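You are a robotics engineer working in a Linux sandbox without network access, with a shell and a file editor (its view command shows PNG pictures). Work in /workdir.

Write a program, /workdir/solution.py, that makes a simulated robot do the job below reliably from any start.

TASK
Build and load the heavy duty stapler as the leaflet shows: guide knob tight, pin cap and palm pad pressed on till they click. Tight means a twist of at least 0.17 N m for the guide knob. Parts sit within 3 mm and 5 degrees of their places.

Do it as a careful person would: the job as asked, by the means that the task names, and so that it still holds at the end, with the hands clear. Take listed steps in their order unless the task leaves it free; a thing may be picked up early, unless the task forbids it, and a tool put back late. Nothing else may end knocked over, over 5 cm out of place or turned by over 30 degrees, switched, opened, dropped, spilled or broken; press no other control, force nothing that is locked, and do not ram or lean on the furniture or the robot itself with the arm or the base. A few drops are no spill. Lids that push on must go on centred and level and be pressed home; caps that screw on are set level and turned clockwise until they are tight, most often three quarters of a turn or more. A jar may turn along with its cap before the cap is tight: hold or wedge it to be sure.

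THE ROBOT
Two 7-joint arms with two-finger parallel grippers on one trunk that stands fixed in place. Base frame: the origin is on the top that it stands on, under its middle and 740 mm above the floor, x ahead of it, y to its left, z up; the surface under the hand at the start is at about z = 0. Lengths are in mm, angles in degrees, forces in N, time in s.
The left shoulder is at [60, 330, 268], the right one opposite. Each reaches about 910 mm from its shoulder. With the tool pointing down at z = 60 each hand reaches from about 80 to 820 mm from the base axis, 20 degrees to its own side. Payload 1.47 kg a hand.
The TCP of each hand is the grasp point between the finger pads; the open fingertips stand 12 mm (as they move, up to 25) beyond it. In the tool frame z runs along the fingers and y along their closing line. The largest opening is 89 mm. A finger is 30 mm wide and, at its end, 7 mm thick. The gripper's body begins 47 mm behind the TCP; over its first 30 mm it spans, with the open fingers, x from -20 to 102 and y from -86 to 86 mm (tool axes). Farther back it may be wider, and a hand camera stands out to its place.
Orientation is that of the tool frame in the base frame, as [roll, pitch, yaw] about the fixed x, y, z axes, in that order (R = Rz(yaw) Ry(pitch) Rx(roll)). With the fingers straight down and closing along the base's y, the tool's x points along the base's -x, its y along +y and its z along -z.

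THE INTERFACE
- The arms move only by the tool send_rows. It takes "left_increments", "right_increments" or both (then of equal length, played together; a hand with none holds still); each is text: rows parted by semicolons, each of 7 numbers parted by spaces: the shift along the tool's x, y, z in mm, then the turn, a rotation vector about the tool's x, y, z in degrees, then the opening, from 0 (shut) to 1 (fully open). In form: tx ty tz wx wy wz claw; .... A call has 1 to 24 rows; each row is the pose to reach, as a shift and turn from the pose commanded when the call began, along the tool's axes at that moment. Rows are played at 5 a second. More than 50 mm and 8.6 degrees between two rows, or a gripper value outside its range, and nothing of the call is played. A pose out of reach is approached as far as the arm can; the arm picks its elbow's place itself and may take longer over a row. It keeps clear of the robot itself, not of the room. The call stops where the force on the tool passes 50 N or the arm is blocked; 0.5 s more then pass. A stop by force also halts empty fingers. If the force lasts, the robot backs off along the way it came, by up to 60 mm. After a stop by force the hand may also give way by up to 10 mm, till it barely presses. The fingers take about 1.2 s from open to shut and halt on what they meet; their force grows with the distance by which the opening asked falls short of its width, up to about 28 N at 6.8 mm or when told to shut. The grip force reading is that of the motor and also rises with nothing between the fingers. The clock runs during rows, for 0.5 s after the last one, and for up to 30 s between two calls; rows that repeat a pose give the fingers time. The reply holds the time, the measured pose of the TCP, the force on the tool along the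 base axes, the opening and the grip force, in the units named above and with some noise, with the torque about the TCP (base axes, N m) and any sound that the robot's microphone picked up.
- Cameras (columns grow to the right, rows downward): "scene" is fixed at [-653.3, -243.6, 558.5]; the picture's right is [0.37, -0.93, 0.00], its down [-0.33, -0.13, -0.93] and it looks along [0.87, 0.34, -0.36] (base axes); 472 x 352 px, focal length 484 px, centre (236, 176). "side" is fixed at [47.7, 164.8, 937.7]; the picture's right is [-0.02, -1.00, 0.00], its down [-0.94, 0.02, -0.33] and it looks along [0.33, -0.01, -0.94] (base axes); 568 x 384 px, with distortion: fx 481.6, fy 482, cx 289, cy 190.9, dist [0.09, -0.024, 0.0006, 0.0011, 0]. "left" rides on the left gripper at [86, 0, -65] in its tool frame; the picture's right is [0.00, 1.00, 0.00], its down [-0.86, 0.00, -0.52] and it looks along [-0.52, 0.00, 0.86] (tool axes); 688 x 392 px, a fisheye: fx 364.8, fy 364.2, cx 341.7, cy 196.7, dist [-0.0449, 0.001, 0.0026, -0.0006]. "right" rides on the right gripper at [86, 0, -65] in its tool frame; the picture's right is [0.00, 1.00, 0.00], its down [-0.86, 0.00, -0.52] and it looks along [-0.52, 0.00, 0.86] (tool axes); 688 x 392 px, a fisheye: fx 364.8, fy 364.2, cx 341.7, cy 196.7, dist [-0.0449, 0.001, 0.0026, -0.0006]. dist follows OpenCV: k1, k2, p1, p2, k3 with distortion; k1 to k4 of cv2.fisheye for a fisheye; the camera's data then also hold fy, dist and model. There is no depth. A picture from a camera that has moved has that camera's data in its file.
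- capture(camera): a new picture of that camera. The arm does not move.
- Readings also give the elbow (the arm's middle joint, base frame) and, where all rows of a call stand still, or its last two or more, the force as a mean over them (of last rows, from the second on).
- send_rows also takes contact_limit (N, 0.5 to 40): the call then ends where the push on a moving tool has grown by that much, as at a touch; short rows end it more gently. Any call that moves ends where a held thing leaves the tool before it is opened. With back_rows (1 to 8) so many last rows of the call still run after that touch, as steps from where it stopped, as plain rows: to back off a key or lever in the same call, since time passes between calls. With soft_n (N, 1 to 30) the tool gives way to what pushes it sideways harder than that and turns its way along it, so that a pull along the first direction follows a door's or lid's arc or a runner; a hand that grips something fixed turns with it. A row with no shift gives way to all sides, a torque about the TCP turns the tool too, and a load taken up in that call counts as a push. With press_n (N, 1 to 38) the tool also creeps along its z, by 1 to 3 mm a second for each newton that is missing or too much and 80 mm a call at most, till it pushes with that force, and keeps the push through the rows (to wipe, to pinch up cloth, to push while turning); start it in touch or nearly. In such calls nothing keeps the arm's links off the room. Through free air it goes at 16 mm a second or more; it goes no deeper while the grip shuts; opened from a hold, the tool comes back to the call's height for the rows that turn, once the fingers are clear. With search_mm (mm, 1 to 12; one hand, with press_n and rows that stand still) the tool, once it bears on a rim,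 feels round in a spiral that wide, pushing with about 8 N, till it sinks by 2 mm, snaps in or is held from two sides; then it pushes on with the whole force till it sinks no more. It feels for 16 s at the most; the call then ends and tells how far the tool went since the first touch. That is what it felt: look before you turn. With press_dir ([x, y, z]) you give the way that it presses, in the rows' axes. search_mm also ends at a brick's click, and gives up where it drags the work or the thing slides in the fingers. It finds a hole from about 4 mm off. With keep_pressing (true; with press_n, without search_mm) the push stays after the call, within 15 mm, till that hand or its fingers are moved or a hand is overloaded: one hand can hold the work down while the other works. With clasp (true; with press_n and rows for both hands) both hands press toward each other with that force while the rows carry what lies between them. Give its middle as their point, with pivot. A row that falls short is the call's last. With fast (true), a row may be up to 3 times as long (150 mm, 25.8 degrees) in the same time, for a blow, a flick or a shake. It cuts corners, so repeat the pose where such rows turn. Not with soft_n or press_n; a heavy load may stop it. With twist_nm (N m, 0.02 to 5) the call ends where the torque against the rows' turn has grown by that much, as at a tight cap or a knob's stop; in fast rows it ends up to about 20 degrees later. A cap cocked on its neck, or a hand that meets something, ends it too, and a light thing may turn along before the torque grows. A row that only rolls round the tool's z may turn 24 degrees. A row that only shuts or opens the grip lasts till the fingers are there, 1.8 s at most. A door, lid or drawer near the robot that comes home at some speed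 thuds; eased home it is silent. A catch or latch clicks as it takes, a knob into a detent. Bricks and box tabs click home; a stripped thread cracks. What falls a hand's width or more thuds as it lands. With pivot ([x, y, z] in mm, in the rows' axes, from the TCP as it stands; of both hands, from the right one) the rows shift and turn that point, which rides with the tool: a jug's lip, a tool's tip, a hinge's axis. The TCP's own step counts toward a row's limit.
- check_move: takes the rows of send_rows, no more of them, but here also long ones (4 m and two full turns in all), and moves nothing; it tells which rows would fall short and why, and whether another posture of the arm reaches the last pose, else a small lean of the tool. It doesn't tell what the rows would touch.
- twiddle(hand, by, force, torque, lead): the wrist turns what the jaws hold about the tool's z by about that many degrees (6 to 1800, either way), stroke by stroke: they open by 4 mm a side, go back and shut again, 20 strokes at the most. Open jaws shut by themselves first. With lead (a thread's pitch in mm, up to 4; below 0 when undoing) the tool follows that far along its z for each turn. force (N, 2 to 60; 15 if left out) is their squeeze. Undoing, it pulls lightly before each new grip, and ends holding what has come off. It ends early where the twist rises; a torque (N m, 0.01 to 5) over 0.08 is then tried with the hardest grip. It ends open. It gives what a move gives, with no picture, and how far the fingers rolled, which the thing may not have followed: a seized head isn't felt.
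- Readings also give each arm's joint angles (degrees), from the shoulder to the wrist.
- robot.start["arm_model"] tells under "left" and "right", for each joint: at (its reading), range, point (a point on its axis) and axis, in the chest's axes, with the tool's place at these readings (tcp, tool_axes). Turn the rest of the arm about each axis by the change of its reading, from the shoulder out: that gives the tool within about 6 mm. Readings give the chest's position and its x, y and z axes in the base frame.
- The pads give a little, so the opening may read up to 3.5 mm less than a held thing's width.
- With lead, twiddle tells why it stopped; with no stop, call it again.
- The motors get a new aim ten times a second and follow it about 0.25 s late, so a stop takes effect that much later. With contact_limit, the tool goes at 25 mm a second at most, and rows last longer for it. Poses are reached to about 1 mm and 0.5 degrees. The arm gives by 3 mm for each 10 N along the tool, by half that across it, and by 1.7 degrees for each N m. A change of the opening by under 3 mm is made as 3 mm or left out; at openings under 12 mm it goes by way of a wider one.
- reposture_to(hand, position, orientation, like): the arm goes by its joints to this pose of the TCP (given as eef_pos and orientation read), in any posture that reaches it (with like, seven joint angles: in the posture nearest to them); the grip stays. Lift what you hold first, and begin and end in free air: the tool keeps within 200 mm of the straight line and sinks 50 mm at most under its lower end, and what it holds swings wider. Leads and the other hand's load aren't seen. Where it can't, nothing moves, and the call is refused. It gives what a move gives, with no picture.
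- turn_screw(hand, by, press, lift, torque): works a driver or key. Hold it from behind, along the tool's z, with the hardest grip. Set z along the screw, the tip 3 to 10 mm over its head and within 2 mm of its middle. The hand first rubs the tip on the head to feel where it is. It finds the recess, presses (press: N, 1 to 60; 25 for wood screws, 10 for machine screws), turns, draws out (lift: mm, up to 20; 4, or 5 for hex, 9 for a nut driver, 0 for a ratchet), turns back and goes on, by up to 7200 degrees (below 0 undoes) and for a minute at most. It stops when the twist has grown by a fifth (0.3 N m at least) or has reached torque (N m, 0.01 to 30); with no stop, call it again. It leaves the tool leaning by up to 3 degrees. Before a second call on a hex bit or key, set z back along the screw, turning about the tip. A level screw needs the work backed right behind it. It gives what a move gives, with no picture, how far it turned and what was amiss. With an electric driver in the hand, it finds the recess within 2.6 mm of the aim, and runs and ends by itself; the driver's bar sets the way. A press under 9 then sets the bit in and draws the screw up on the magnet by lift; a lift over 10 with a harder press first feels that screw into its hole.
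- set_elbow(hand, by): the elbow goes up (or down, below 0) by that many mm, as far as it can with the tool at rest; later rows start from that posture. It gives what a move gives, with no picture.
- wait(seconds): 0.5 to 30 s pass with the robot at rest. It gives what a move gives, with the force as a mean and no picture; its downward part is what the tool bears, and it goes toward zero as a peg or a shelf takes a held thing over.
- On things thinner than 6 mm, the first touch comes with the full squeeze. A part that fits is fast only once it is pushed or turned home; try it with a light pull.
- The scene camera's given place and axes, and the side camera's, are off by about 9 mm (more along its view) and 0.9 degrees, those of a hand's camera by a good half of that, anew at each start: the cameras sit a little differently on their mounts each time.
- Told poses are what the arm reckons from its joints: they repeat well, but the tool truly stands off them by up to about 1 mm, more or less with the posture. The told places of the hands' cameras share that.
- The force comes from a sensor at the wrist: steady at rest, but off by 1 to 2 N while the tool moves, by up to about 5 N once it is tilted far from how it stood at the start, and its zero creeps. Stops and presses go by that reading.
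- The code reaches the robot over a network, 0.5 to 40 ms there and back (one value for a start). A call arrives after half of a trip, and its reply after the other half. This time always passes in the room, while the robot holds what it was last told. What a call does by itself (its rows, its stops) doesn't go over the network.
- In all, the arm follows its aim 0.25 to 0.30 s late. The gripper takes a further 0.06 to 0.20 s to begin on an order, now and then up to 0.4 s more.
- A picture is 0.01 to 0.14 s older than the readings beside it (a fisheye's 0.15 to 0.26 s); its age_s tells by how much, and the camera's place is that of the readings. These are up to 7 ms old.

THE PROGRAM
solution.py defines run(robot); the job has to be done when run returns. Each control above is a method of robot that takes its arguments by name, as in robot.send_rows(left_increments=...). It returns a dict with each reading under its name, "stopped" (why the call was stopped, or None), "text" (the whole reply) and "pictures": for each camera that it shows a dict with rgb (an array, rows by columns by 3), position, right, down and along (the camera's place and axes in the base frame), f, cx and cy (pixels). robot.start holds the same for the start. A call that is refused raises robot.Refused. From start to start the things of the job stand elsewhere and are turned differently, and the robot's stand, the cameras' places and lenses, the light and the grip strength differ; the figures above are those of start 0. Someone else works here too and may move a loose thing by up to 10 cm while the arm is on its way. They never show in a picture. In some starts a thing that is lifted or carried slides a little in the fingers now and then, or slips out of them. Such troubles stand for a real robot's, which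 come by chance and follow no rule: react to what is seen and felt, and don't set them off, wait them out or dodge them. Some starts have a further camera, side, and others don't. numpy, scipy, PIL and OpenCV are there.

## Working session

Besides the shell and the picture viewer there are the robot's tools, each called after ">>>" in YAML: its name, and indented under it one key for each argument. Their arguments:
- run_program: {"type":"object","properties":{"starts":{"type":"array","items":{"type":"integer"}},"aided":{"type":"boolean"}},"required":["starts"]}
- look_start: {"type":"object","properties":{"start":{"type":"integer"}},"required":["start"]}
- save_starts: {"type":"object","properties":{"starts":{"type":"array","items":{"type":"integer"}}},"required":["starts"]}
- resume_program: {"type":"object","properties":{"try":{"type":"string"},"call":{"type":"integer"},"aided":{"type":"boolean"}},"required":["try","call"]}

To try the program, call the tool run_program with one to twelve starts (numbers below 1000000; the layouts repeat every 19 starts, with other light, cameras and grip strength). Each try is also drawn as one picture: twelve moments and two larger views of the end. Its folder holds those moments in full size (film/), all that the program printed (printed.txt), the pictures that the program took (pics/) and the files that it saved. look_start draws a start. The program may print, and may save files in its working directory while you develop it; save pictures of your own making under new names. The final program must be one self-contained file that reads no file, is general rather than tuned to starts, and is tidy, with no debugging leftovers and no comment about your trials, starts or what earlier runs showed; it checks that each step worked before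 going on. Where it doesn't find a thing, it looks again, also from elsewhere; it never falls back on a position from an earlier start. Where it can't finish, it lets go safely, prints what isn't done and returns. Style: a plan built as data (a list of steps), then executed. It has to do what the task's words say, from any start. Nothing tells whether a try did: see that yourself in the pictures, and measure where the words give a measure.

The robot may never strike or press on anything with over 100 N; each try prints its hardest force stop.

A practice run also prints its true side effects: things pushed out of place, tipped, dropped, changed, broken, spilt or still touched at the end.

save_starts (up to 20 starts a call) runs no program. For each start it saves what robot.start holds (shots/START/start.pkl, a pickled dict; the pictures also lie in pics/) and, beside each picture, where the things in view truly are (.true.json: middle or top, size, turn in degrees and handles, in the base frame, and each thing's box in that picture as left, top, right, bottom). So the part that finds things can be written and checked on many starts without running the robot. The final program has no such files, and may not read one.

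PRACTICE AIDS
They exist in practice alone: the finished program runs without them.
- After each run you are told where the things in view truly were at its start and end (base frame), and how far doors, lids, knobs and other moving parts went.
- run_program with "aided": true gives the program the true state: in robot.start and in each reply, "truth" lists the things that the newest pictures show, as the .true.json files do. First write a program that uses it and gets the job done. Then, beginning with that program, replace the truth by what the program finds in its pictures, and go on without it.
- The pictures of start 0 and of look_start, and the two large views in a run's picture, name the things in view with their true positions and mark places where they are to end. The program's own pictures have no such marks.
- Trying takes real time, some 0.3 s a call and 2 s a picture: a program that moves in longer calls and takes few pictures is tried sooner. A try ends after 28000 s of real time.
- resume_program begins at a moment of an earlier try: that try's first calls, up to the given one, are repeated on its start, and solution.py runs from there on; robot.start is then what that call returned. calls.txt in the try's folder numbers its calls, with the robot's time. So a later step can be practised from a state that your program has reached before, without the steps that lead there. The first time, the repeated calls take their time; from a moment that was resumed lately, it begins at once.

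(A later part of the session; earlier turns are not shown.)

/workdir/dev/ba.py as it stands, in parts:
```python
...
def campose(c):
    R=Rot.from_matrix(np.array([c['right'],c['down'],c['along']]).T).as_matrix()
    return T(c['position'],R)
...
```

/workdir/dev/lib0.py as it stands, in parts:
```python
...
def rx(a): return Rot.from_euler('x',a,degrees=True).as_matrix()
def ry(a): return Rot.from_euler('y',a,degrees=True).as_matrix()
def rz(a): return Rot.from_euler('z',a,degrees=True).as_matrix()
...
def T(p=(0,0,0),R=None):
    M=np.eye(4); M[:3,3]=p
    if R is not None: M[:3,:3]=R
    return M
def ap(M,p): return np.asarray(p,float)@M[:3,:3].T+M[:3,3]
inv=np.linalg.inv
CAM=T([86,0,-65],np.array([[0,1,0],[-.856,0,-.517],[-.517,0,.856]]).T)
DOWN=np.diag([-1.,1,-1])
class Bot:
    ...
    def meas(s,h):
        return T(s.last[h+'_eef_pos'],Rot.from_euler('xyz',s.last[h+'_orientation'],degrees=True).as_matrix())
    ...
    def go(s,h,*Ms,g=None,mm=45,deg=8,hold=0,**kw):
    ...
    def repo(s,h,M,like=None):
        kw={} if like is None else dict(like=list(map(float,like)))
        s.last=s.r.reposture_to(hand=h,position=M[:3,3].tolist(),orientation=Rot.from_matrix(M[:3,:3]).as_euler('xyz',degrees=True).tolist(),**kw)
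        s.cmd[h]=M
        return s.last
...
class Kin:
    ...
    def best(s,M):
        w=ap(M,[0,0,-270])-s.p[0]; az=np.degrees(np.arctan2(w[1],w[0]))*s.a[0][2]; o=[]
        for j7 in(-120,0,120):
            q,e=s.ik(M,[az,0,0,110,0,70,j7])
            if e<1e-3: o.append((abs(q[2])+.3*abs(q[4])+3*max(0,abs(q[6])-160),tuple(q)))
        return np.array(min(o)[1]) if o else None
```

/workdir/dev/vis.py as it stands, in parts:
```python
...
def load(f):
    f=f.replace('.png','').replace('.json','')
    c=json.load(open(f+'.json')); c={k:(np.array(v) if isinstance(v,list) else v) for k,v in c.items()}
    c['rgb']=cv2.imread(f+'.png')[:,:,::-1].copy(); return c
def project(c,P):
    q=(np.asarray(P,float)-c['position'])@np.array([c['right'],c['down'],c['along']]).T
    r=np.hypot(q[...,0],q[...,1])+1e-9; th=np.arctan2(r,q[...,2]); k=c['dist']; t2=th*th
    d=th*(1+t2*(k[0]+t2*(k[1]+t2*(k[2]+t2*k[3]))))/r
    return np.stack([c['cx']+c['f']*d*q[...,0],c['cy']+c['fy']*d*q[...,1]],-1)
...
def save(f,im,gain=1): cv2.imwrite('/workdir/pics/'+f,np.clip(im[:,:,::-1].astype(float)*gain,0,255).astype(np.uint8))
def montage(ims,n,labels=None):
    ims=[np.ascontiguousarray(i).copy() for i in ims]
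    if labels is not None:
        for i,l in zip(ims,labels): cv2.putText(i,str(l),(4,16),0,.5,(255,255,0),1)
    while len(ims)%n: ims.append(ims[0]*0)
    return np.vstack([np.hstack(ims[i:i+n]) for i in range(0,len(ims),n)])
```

```bash
cd /workdir; python3 dev/ba.py 006 left; python3 dev/ba.py 006 right; python3 - <<'E'
import sys; sys.path.insert(0,'dev')
from vis import *
C=pickle.load(open('dev/cal_006_left.pkl','rb')); D=pickle.load(open('dev/cal_006_right.pkl','rb'))
print(len(C),len(D))
save('m.png',montage([cv2.resize(c['rgb'],None,fx=.6,fy=.6,interpolation=cv2.INTER_AREA) for c in C[4:]+D[:1]],4,range(4,30)),1.2)
save('m2.png',montage([c['rgb'][:,130:550][::-1,::-1] for c in D[4:]],5,range(4,30)),1.5)
E
```

```text
rigid [-1.89  0.78  5.58  0.39  0.99  0.86 -0.03  3.11 -1.06] 0.374760831790129 5610
free [-1.41  0.97  5.44  0.25  0.56  0.78  0.04  0.95  0.19] 0.2050431271508741 [0.137 0.203 0.17  0.027 0.015 0.022]
rigid [ -3.92   6.07 -60.94   1.33  13.48   0.76  13.54  92.26  -7.97] 0.4299005630187287 479
free [  0.1    4.45 -54.85   1.5   10.22   0.74  12.02  72.16  -8.68] 0.29775882098096307 [0.063 0.075 0.058 0.016 0.007 0.01 ]
22 14
```

View /workdir/pics/m.png

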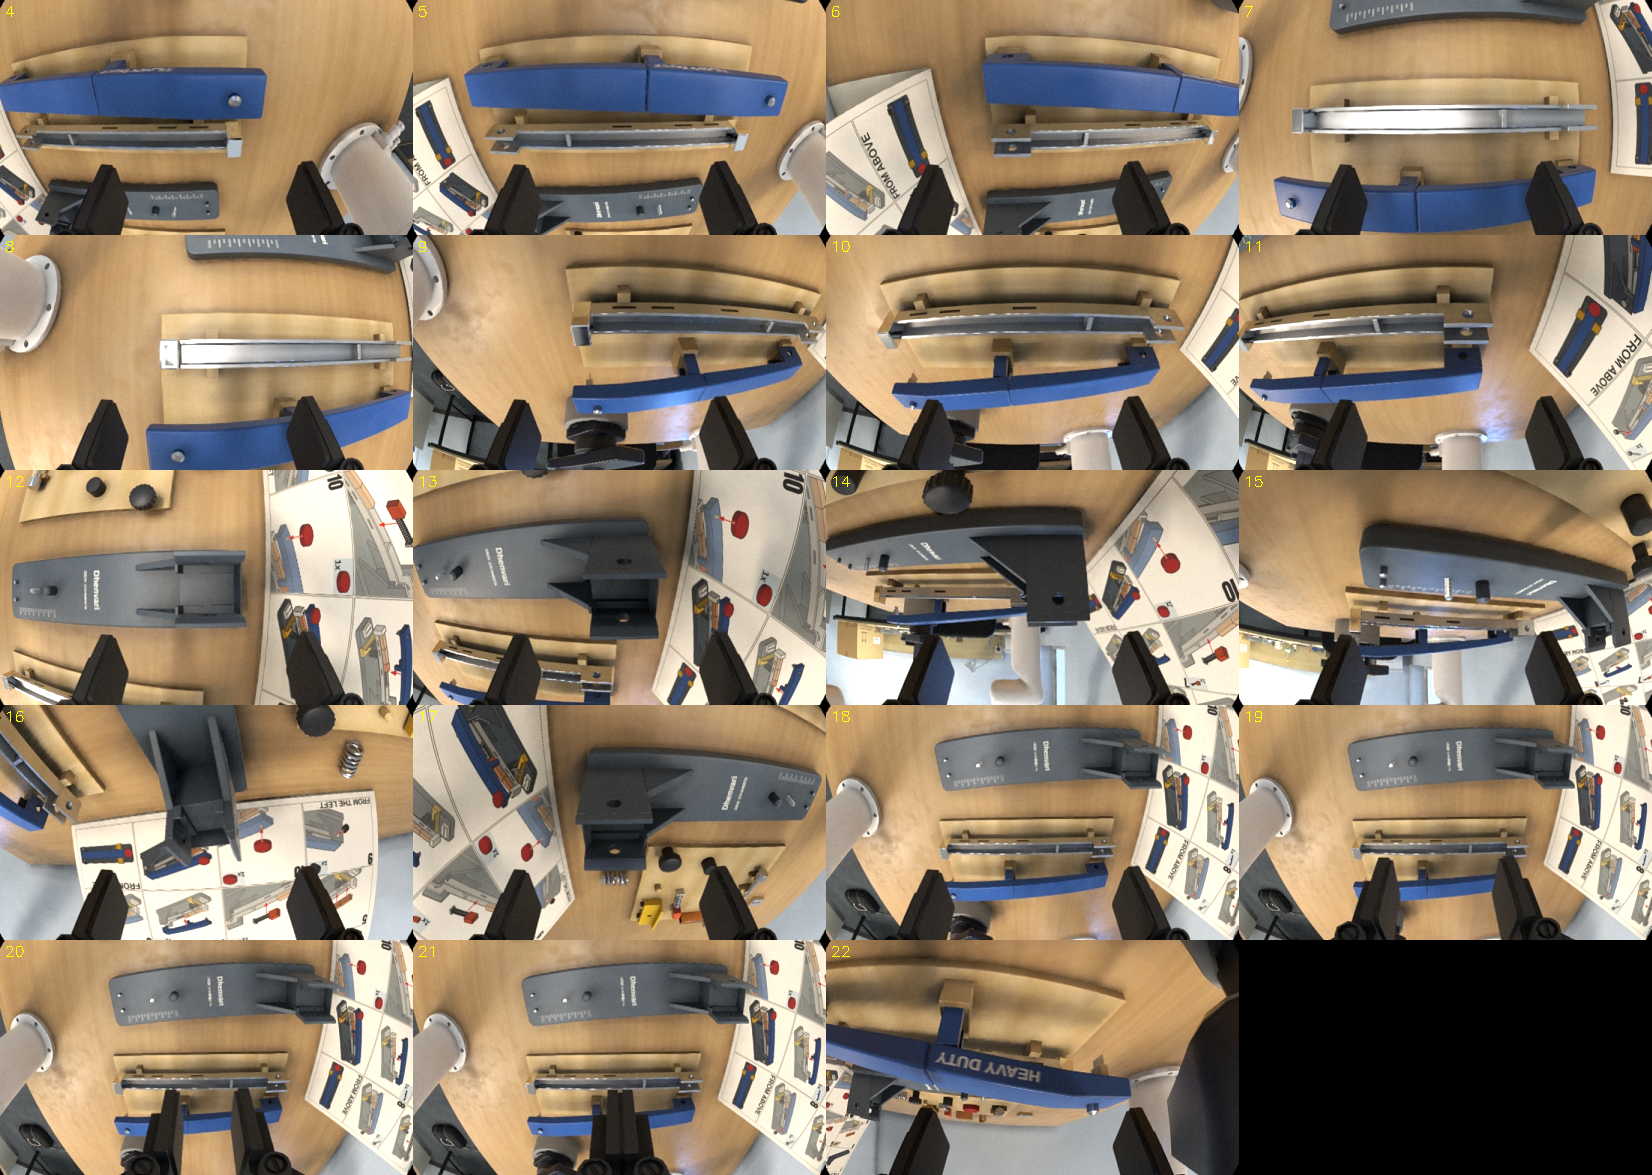

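View /workdir/pics/m2.png

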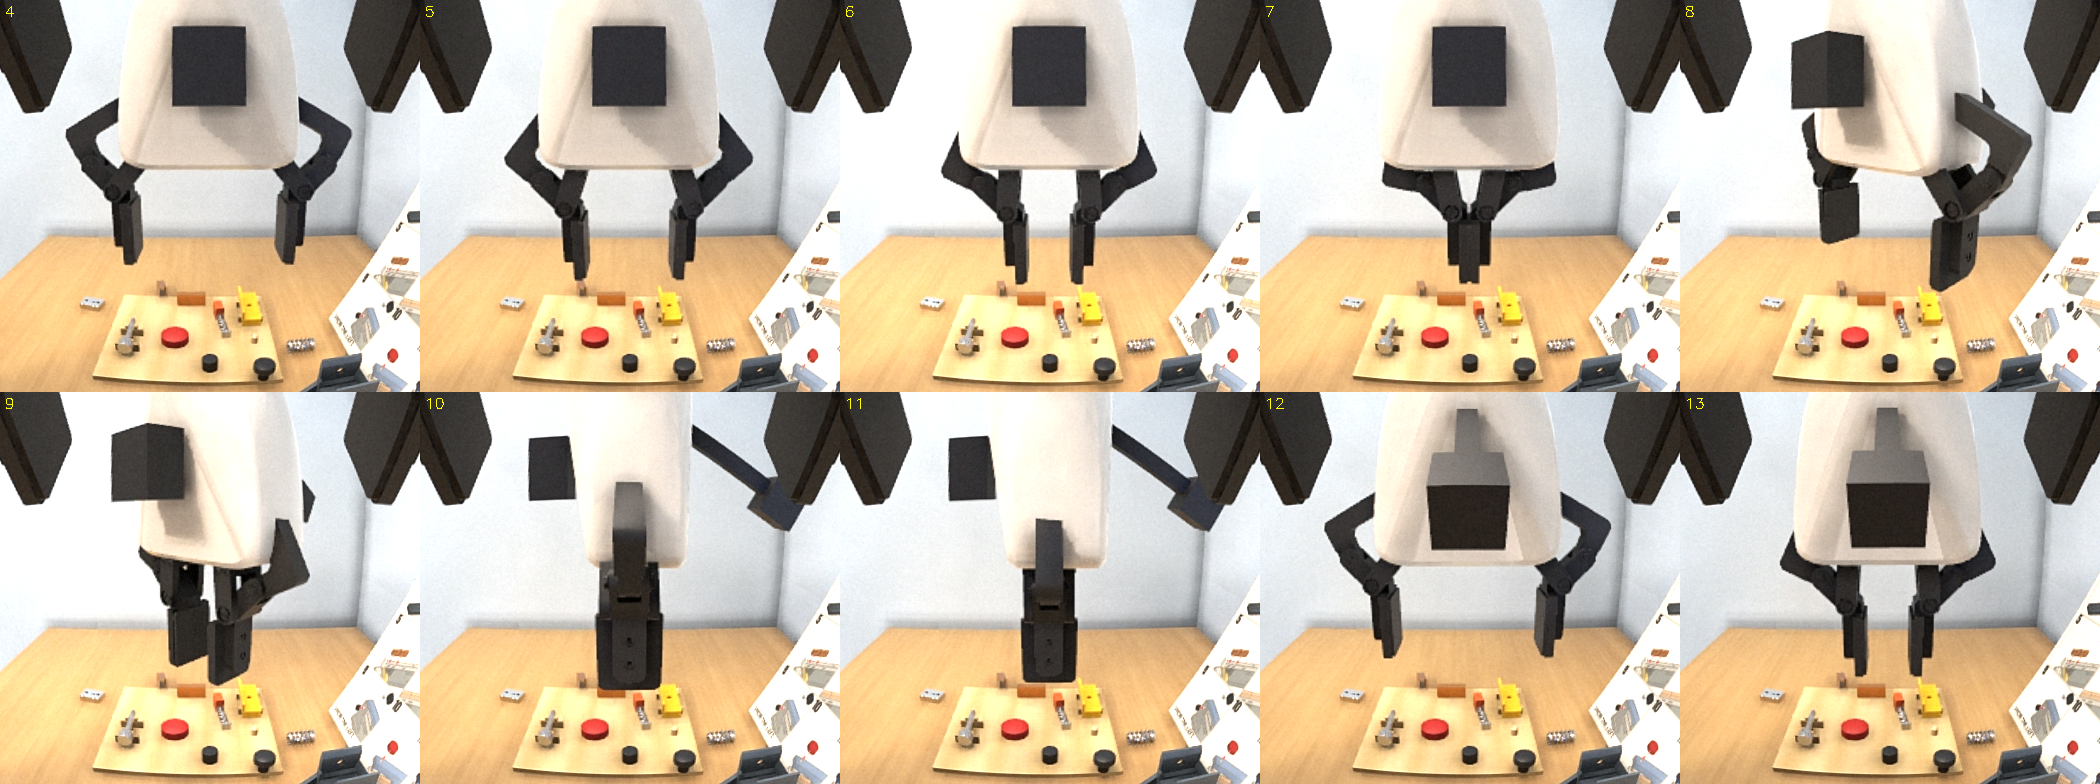

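```bash
cd /workdir && cat >> dev/vis.py <<'E'
def ortho(c,F,axis,val,ur,vr,s=6,gam=.75):
    """rectify onto plane axis=val of frame F. axis z: u=y, v=x(down); axis x: u=y, v=z(up); axis y: u=x, v=z(up)"""
    u=np.arange(ur[0],ur[1],1/s); v=np.arange(vr[0],vr[1],1/s)
    if axis!='z': v=v[::-1]
    U,V=np.meshgrid(u,v); W=U*0+val
    P=np.stack({'z':(V,U,W),'x':(W,U,V),'y':(U,W,V)}[axis],-1)
    cs=c if isinstance(c,list) else [c]; ims=[]
    for c in cs:
        p=project(c,ap(F,P)).astype(np.float32); ims.append(cv2.remap(c['rgb'],p[...,0],p[...,1],cv2.INTER_CUBIC))
    im=(255*(np.mean(ims,0)/255)**gam).astype(np.uint8)
    for a in range(int(np.ceil(ur[0]/5))*5,int(ur[1]),5):
        for b in range(int(np.ceil(vr[0]/5))*5,int(vr[1]),5):
            i=np.argmin(abs(u-a)); j=np.argmin(abs(v-b)); big=a%10==0 and b%10==0
            cv2.circle(im,(int(i),int(j)),int(big),(0,255,0),-1)
    for a in range(int(np.ceil(ur[0]/10))*10,int(ur[1]),10): cv2.putText(im,str(a),(int(np.argmin(abs(u-a)))-10,11),0,.38,(255,0,0),1)
    for b in range(int(np.ceil(vr[0]/10))*10,int(vr[1]),10): cv2.putText(im,str(b),(0,int(np.argmin(abs(v-b)))+4),0,.38,(255,0,0),1)
    return im
def pack(*rows):
    R=[]
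    for r in rows:
        h=max(i.shape[0] for i in r); R.append(np.hstack([np.pad(i,((0,h-i.shape[0]+3),(0,3),(0,0))) for i in r]))
    w=max(i.shape[1] for i in R); return np.vstack([np.pad(i,((0,0),(0,w-i.shape[1]),(0,0))) for i in R])
E
python3 - <<'E'
import sys; sys.path.insert(0,'dev')
from vis import *
A=pickle.load(open('dev/cal_005_left.pkl','rb'));C=pickle.load(open('dev/cal_006_left.pkl','rb'))
B=T([352,133,0],rz(-131))
U,V=np.meshgrid(np.arange(-20,20,.3),np.arange(-10,20,.3))
for z in np.arange(14,21,.5):
    ims=[]
    for c in A[12:17]+[C[12],C[13],C[17]]:
        p=project(c,ap(B,np.stack([U,V,U*0+z],-1))).astype(np.float32); g=cv2.remap(c['rgb'],p[...,0],p[...,1],1).mean(2); ims.append((g-g.mean())/g.std())
    print(z,np.mean(ims,0).std().round(3),end='; ')
save('m.png',pack([ortho([A[10],A[9],A[11]],B,'z',18,(-145,-35),(-42,42)),ortho(C[12],B,'z',54,(50,145),(-42,42)),ortho(C[12],B,'z',84,(85,145),(-42,42))],
[ortho(C[15],B,'x',0,(-145,-35),(0,90)),ortho(C[14],B,'x',-21,(50,145),(0,90),gam=.5),ortho(C[13],B,'x',17,(85,145),(0,90),gam=.5)]))
E
```

```text
14.0 0.707; 14.5 0.746; 15.0 0.788; 15.5 0.832; 16.0 0.875; 16.5 0.916; 17.0 0.951; 17.5 0.971; 18.0 0.968; 18.5 0.943; 19.0 0.901; 19.5 0.851; 20.0 0.8; 20.5 0.751; 
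```

View /workdir/pics/m.png

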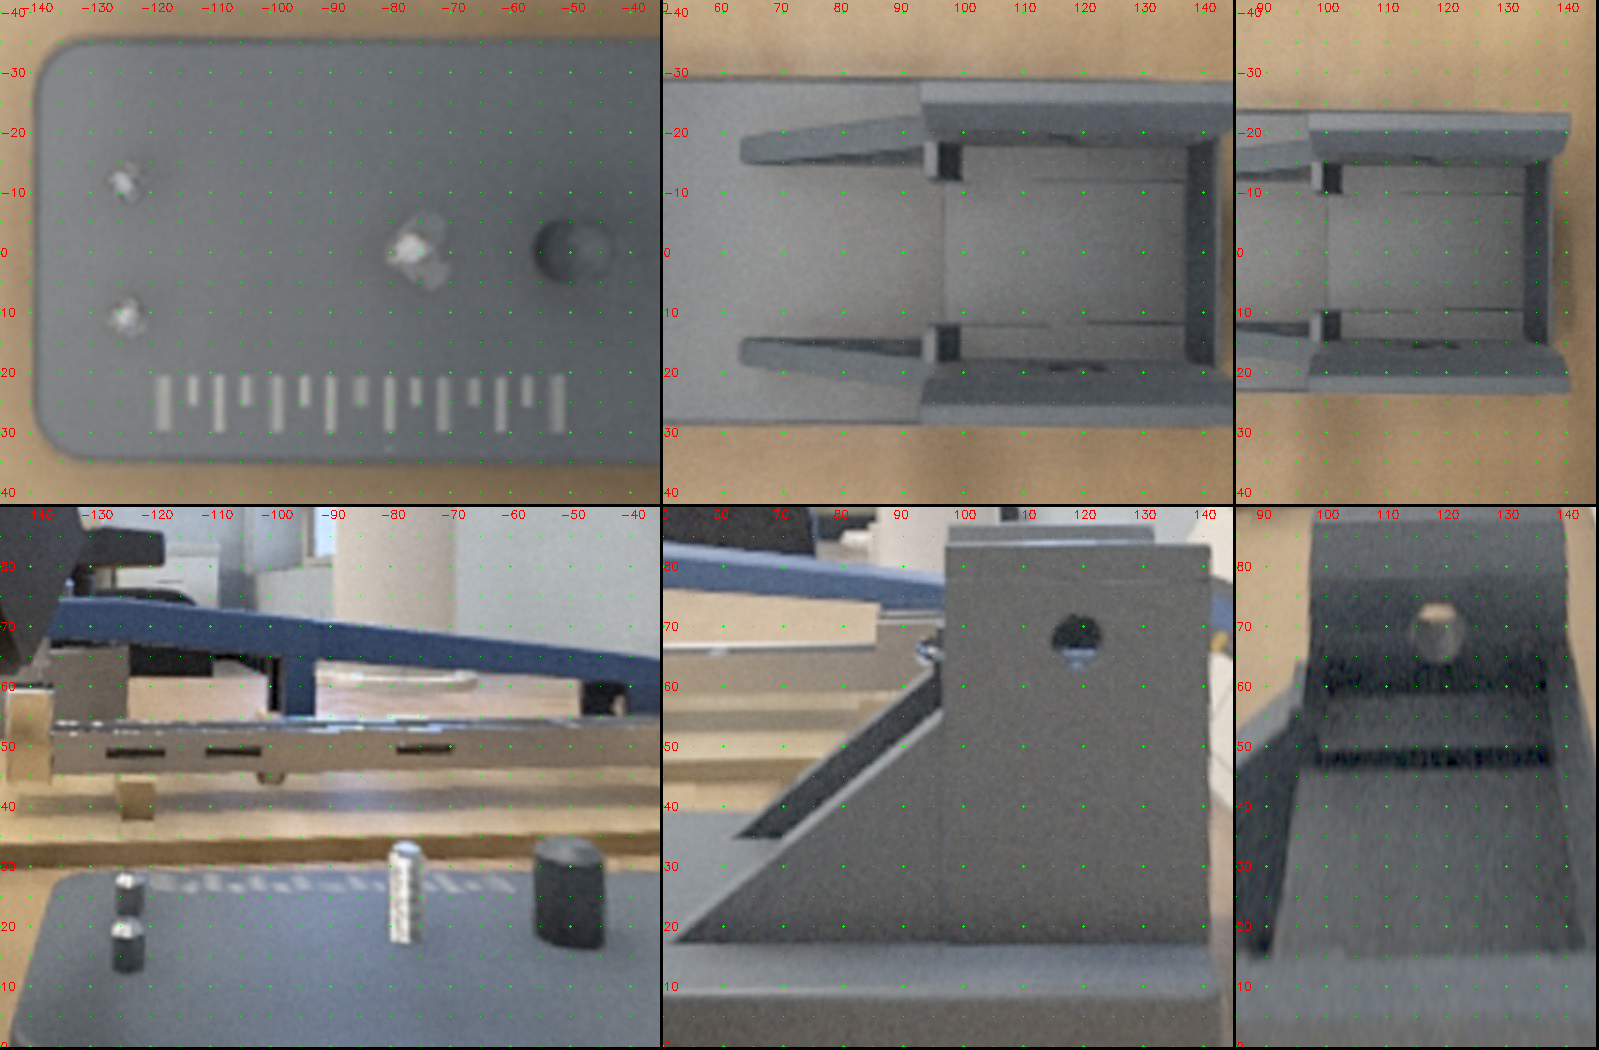

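```bash
cd /workdir && python3 - <<'E'
import sys; sys.path.insert(0,'dev')
from vis import *
A=pickle.load(open('dev/cal_005_left.pkl','rb'));C=pickle.load(open('dev/cal_006_left.pkl','rb'))
R=[load(f) for f in sorted(glob.glob('runs/006*/pics/*right.png'))[1:]]
M=T([243,51,0],rz(-135));L=T([196,9,0],rz(-135))
def two(a,b,F,ax,val,vr,g=.75): return [ortho(a,F,ax,val,(-145,0),vr,gam=g),ortho(b,F,ax,val,(0,145),vr,gam=g)]
save('m.png',pack(two(C[8],C[7],M,'z',32,(-20,20),1),two(C[9],C[11],M,'x',-10,(5,55)),two(C[4],C[6],L,'z',72,(-25,25)),two(C[9],C[11],L,'x',-16.5,(5,85),.6),two(R[0],R[1],L,'x',16.5,(0,90),.6)))
E
```

```text
(no output)
```

View /workdir/pics/m.png

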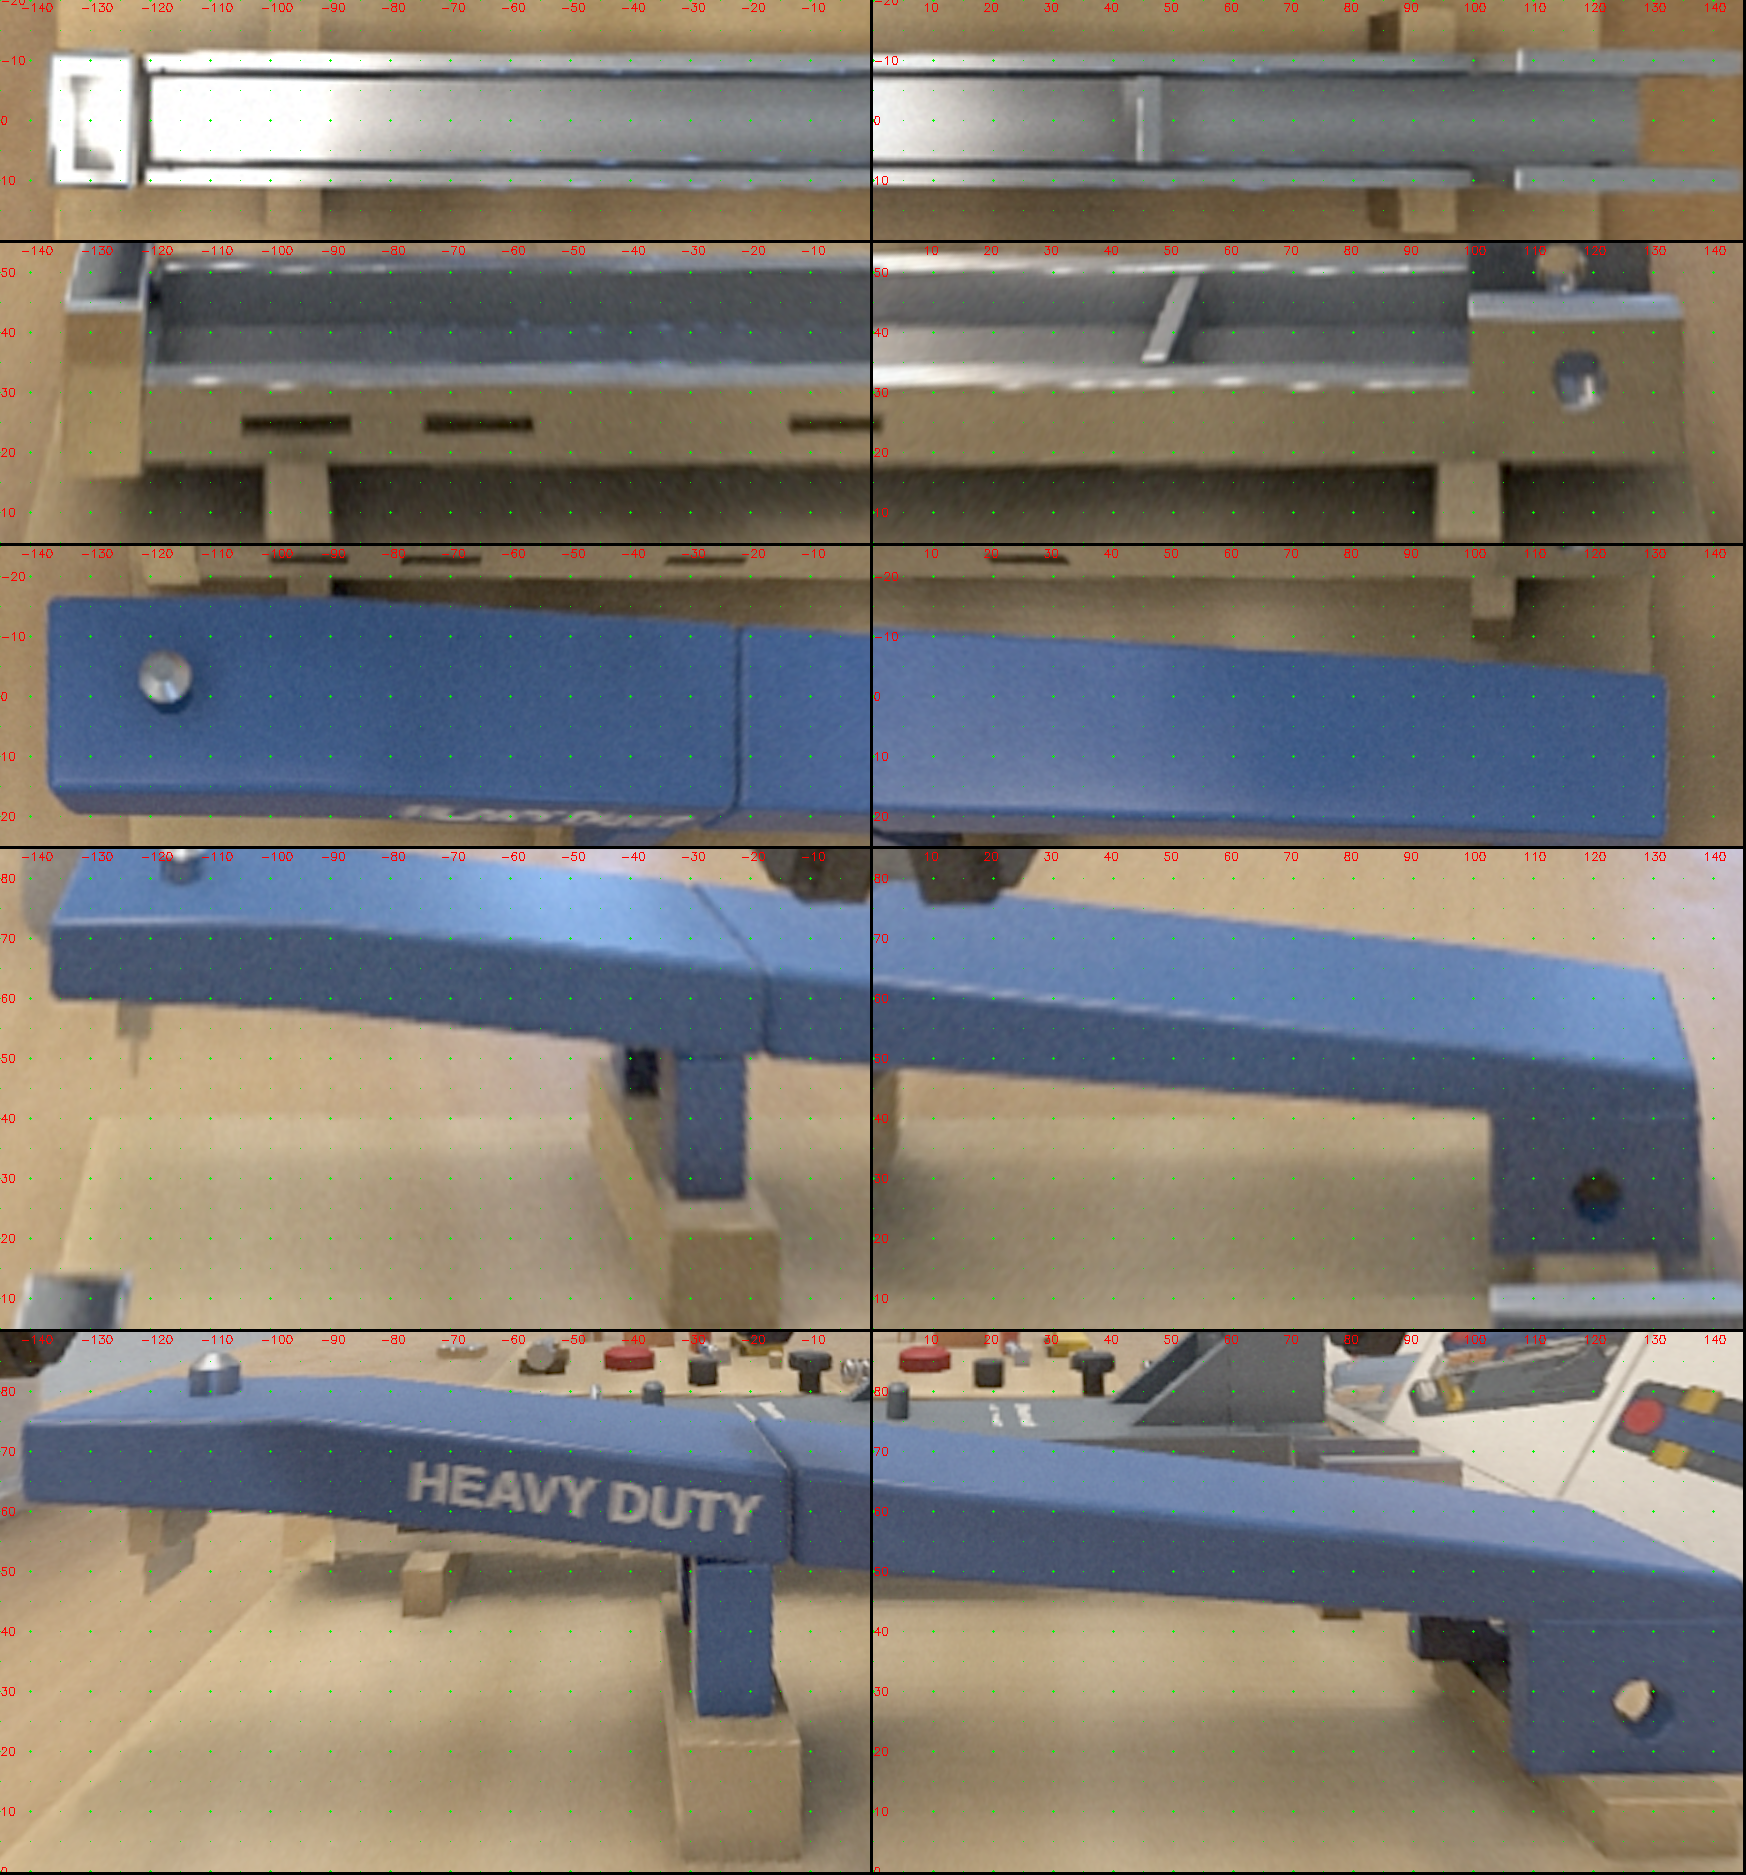

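```bash
cd /workdir
python3 - <<'E'
import sys; sys.path.insert(0,'dev')
from vis import *
from ba import campose,se,setpose
A=pickle.load(open('dev/cal_005_left.pkl','rb'));C=pickle.load(open('dev/cal_006_left.pkl','rb'))
R=[load(f) for f in sorted(glob.glob('runs/006*/pics/*right.png'))[1:]]
Lr=[load(f) for f in sorted(glob.glob('runs/006*/pics/*left.png'))[1:]]
log=pickle.load(open('runs/006_start19/log.pkl','rb'))
def tool(l,h): return T(l[h+'_eef_pos'],Rot.from_euler('xyz',l[h+'_orientation'],degrees=True).as_matrix())
lr=[l for l in log if l['cam']=='right']; ll=[l for l in log if l['cam']=='left']
X=np.array([inv(tool(l,'left'))@campose(c) for l,c in zip(ll,Lr)]); print(X.mean(0).round(4),X.std(0).round(4))
print([l['left_gripper_width'] for l in lr[4:]],[l['left_gripper_force'] for l in lr[4:]])
F=lambda i: tool(lr[i],'left')@T(R=rx(180))
save('m.png',pack([ortho(R[4],F(4),'x',0,(-95,95),(-35,130),3,.6),ortho(R[6],F(6),'x',0,(-70,70),(-35,130),3,.6),ortho(R[11],F(11),'y',0,(-70,115),(-35,150),3,.6)],
[ortho(R[6],F(6),'x',-15,(-45,45),(-35,45),6,.6),ortho(R[11],F(11),'y',-16,(-30,30),(-35,45),6,.6),cv2.resize((255*(C[20]['rgb'][235:,230:450]/255)**.5).astype(np.uint8),None,fx=3,fy=3,interpolation=2)]))
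G=T([557,270,0],rz(-135));P=T([506,280,0],rz(144));H=T([383,333,0],rz(-135));K=T([453,162,0],rz(-131));S=T([537,162,0],rz(-134))
save('m2.png',pack([ortho(A[31],G,'z',23,(-22,22),(-45,45),5),ortho(A[31],P,'z',18,(-40,40),(-12,12)),ortho(A[45],H,'z',24,(-22,22),(-45,45),5),ortho(A[36],S,'z',9.5,(-22,22),(-15,15)),ortho(C[17],K,'x',0,(-20,20),(0,45)),ortho(R[1],K,'x',0,(-30,30),(-10,45))]))
E
```

```text
[[-1.00000e-03 -8.55900e-01 -5.17100e-01  8.67039e+01]
 [ 1.00000e+00 -6.00000e-04 -1.10000e-03  2.82000e-01]
 [ 6.00000e-04 -5.17100e-01  8.55900e-01 -6.51452e+01]
 [ 0.00000e+00  0.00000e+00  0.00000e+00  1.00000e+00]] [[0.0006 0.0003 0.0005 0.1407]
 [0.     0.0009 0.0011 0.1553]
 [0.0013 0.0005 0.0003 0.1679]
 [0.     0.     0.     0.    ]]
[89.0, 52.8, 26.9, 0.0, 89.0, 27.2, 89.0, 26.9, 89.0, 26.9] [0.0, 0.1, 0.0, 22.6, 0.0, 0.0, 0.1, 0.0, 0.1, 0.0]
```

View /workdir/pics/m.png

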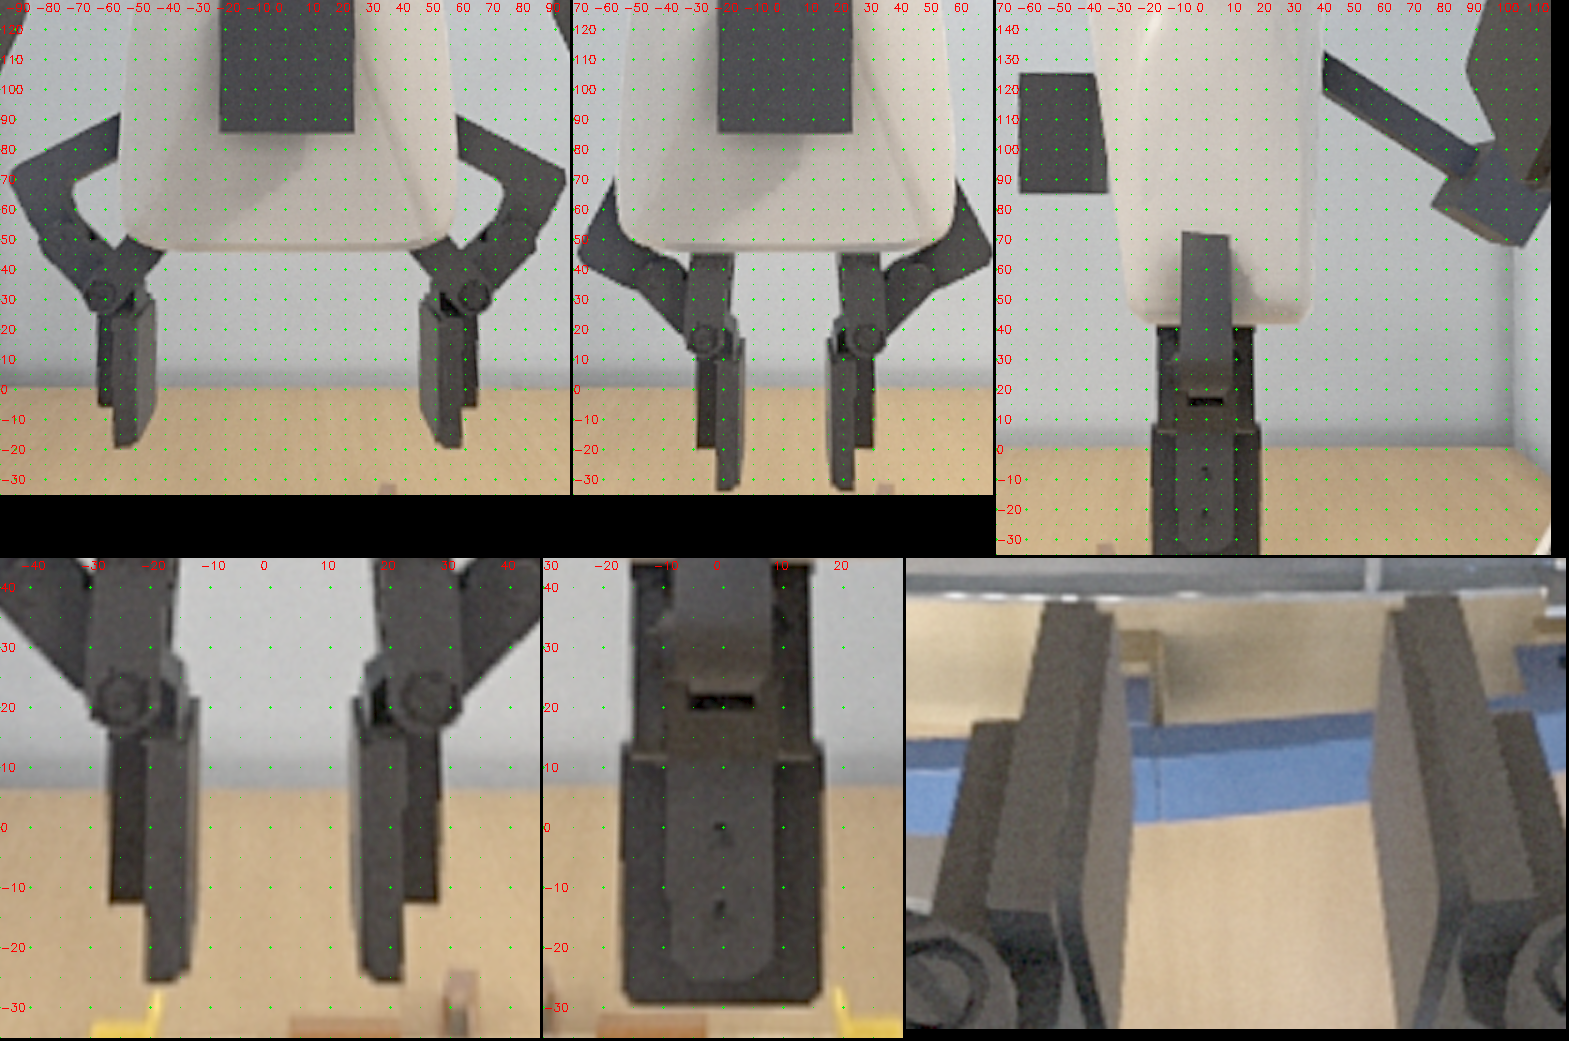

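View /workdir/pics/m2.png

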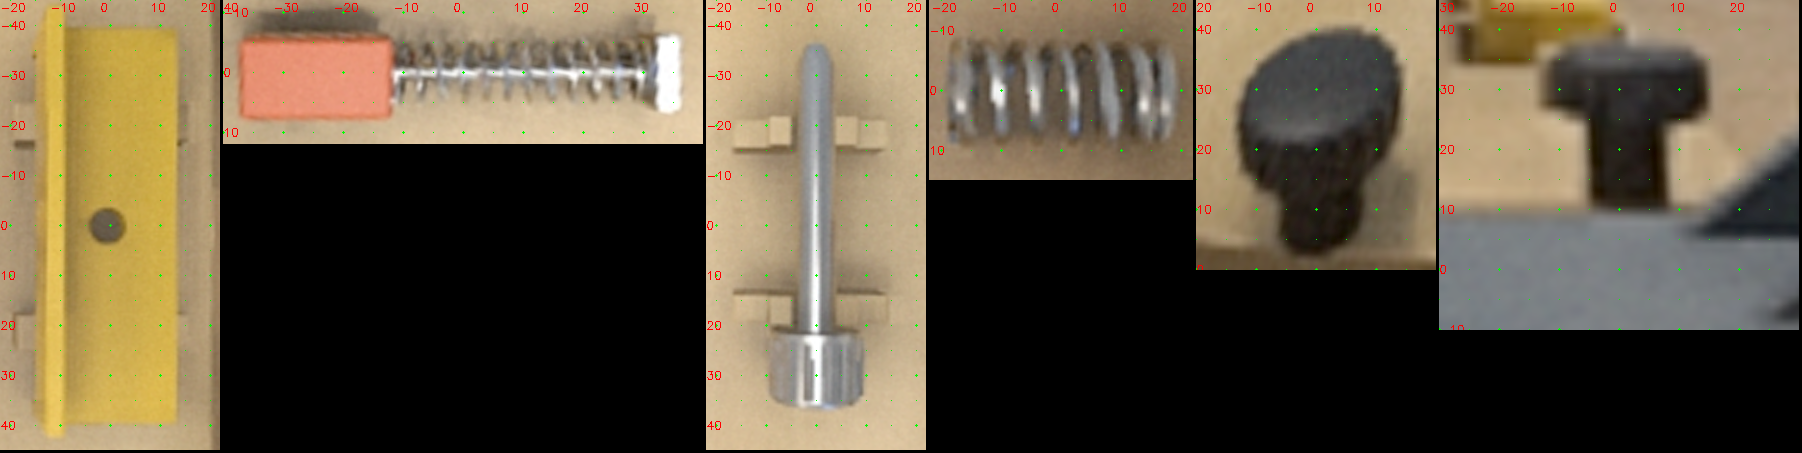

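```bash
cd /workdir && cat > dev/e4.py <<'E'
def run(robot):
    b=Bot(robot); K={h:Kin(robot.start,h) for h in('left','right')}
    log=[]; truth={}
    def jump(h,M):
        q=K[h].best(M)
        if q is None: print('noik'); return False
        try: r=b.repo(h,M,q)
        except robot.Refused as e: print('refused',e); return False
        return True
    def eye(p,az,el):
        R=rz(az)@ry(el)@DOWN
        return T(np.asarray(p)-R@CAM[:3,3],R)
    def cap(h,tag):
        b.last=r=robot.wait(seconds=.5); p=b.cap(h)
        for t in p['truth']: truth[(t['name'],tuple(t['centre']))]=t
        log.append(dict(tag=tag,hand=h,pic=p['pictures'][h],tool=b.meas(h),width=r[h+'_gripper_width'],truth=p['truth']))
    W=T(R=rz(-135))
    jump('right',T([200,-200,420],rz(0)@DOWN))
    for p,az,el in [((-620,60,330),-135,20),((-560,230,330),-135,25),((-420,130,330),-135,15),((-200,130,330),-135,28),((-340,230,330),-225,12),((-540,200,330),-225,15),((-440,40,330),-300,15),((-250,130,330),-315,10)]:
        if jump('left',eye(ap(W,p),az,el)): cap('left','survey')
    for t in list(truth.values()):
        if t['name'] in('anvil','paper guide','return spring','guide knob','copper staple strip','sprung pusher','pin cap'):
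            c=np.array(t['centre']); az=-225 if ap(inv(W),c)[1]>170 else -135
            for k,(o,el) in enumerate([((80,-60,140),0),((15,0,160),15),((80,60,140),0)]):
                M=eye(c+rz(az)@DOWN@np.array([o[0],o[1],-o[2]]),az,el)
                if k==0: jump('left',T([0,0,90])@M)
                b.go('left',M); cap('left',(t['name'],t['centre']))
            b.go('left',T([0,0,90])@M)
    pickle.dump(log,open('log.pkl','wb'))
E
cat dev/lib0.py dev/e4.py > solution.py; df -h . | tail -1
```

```text
/dev/vda        252G  1.7G   80G   3% /
```

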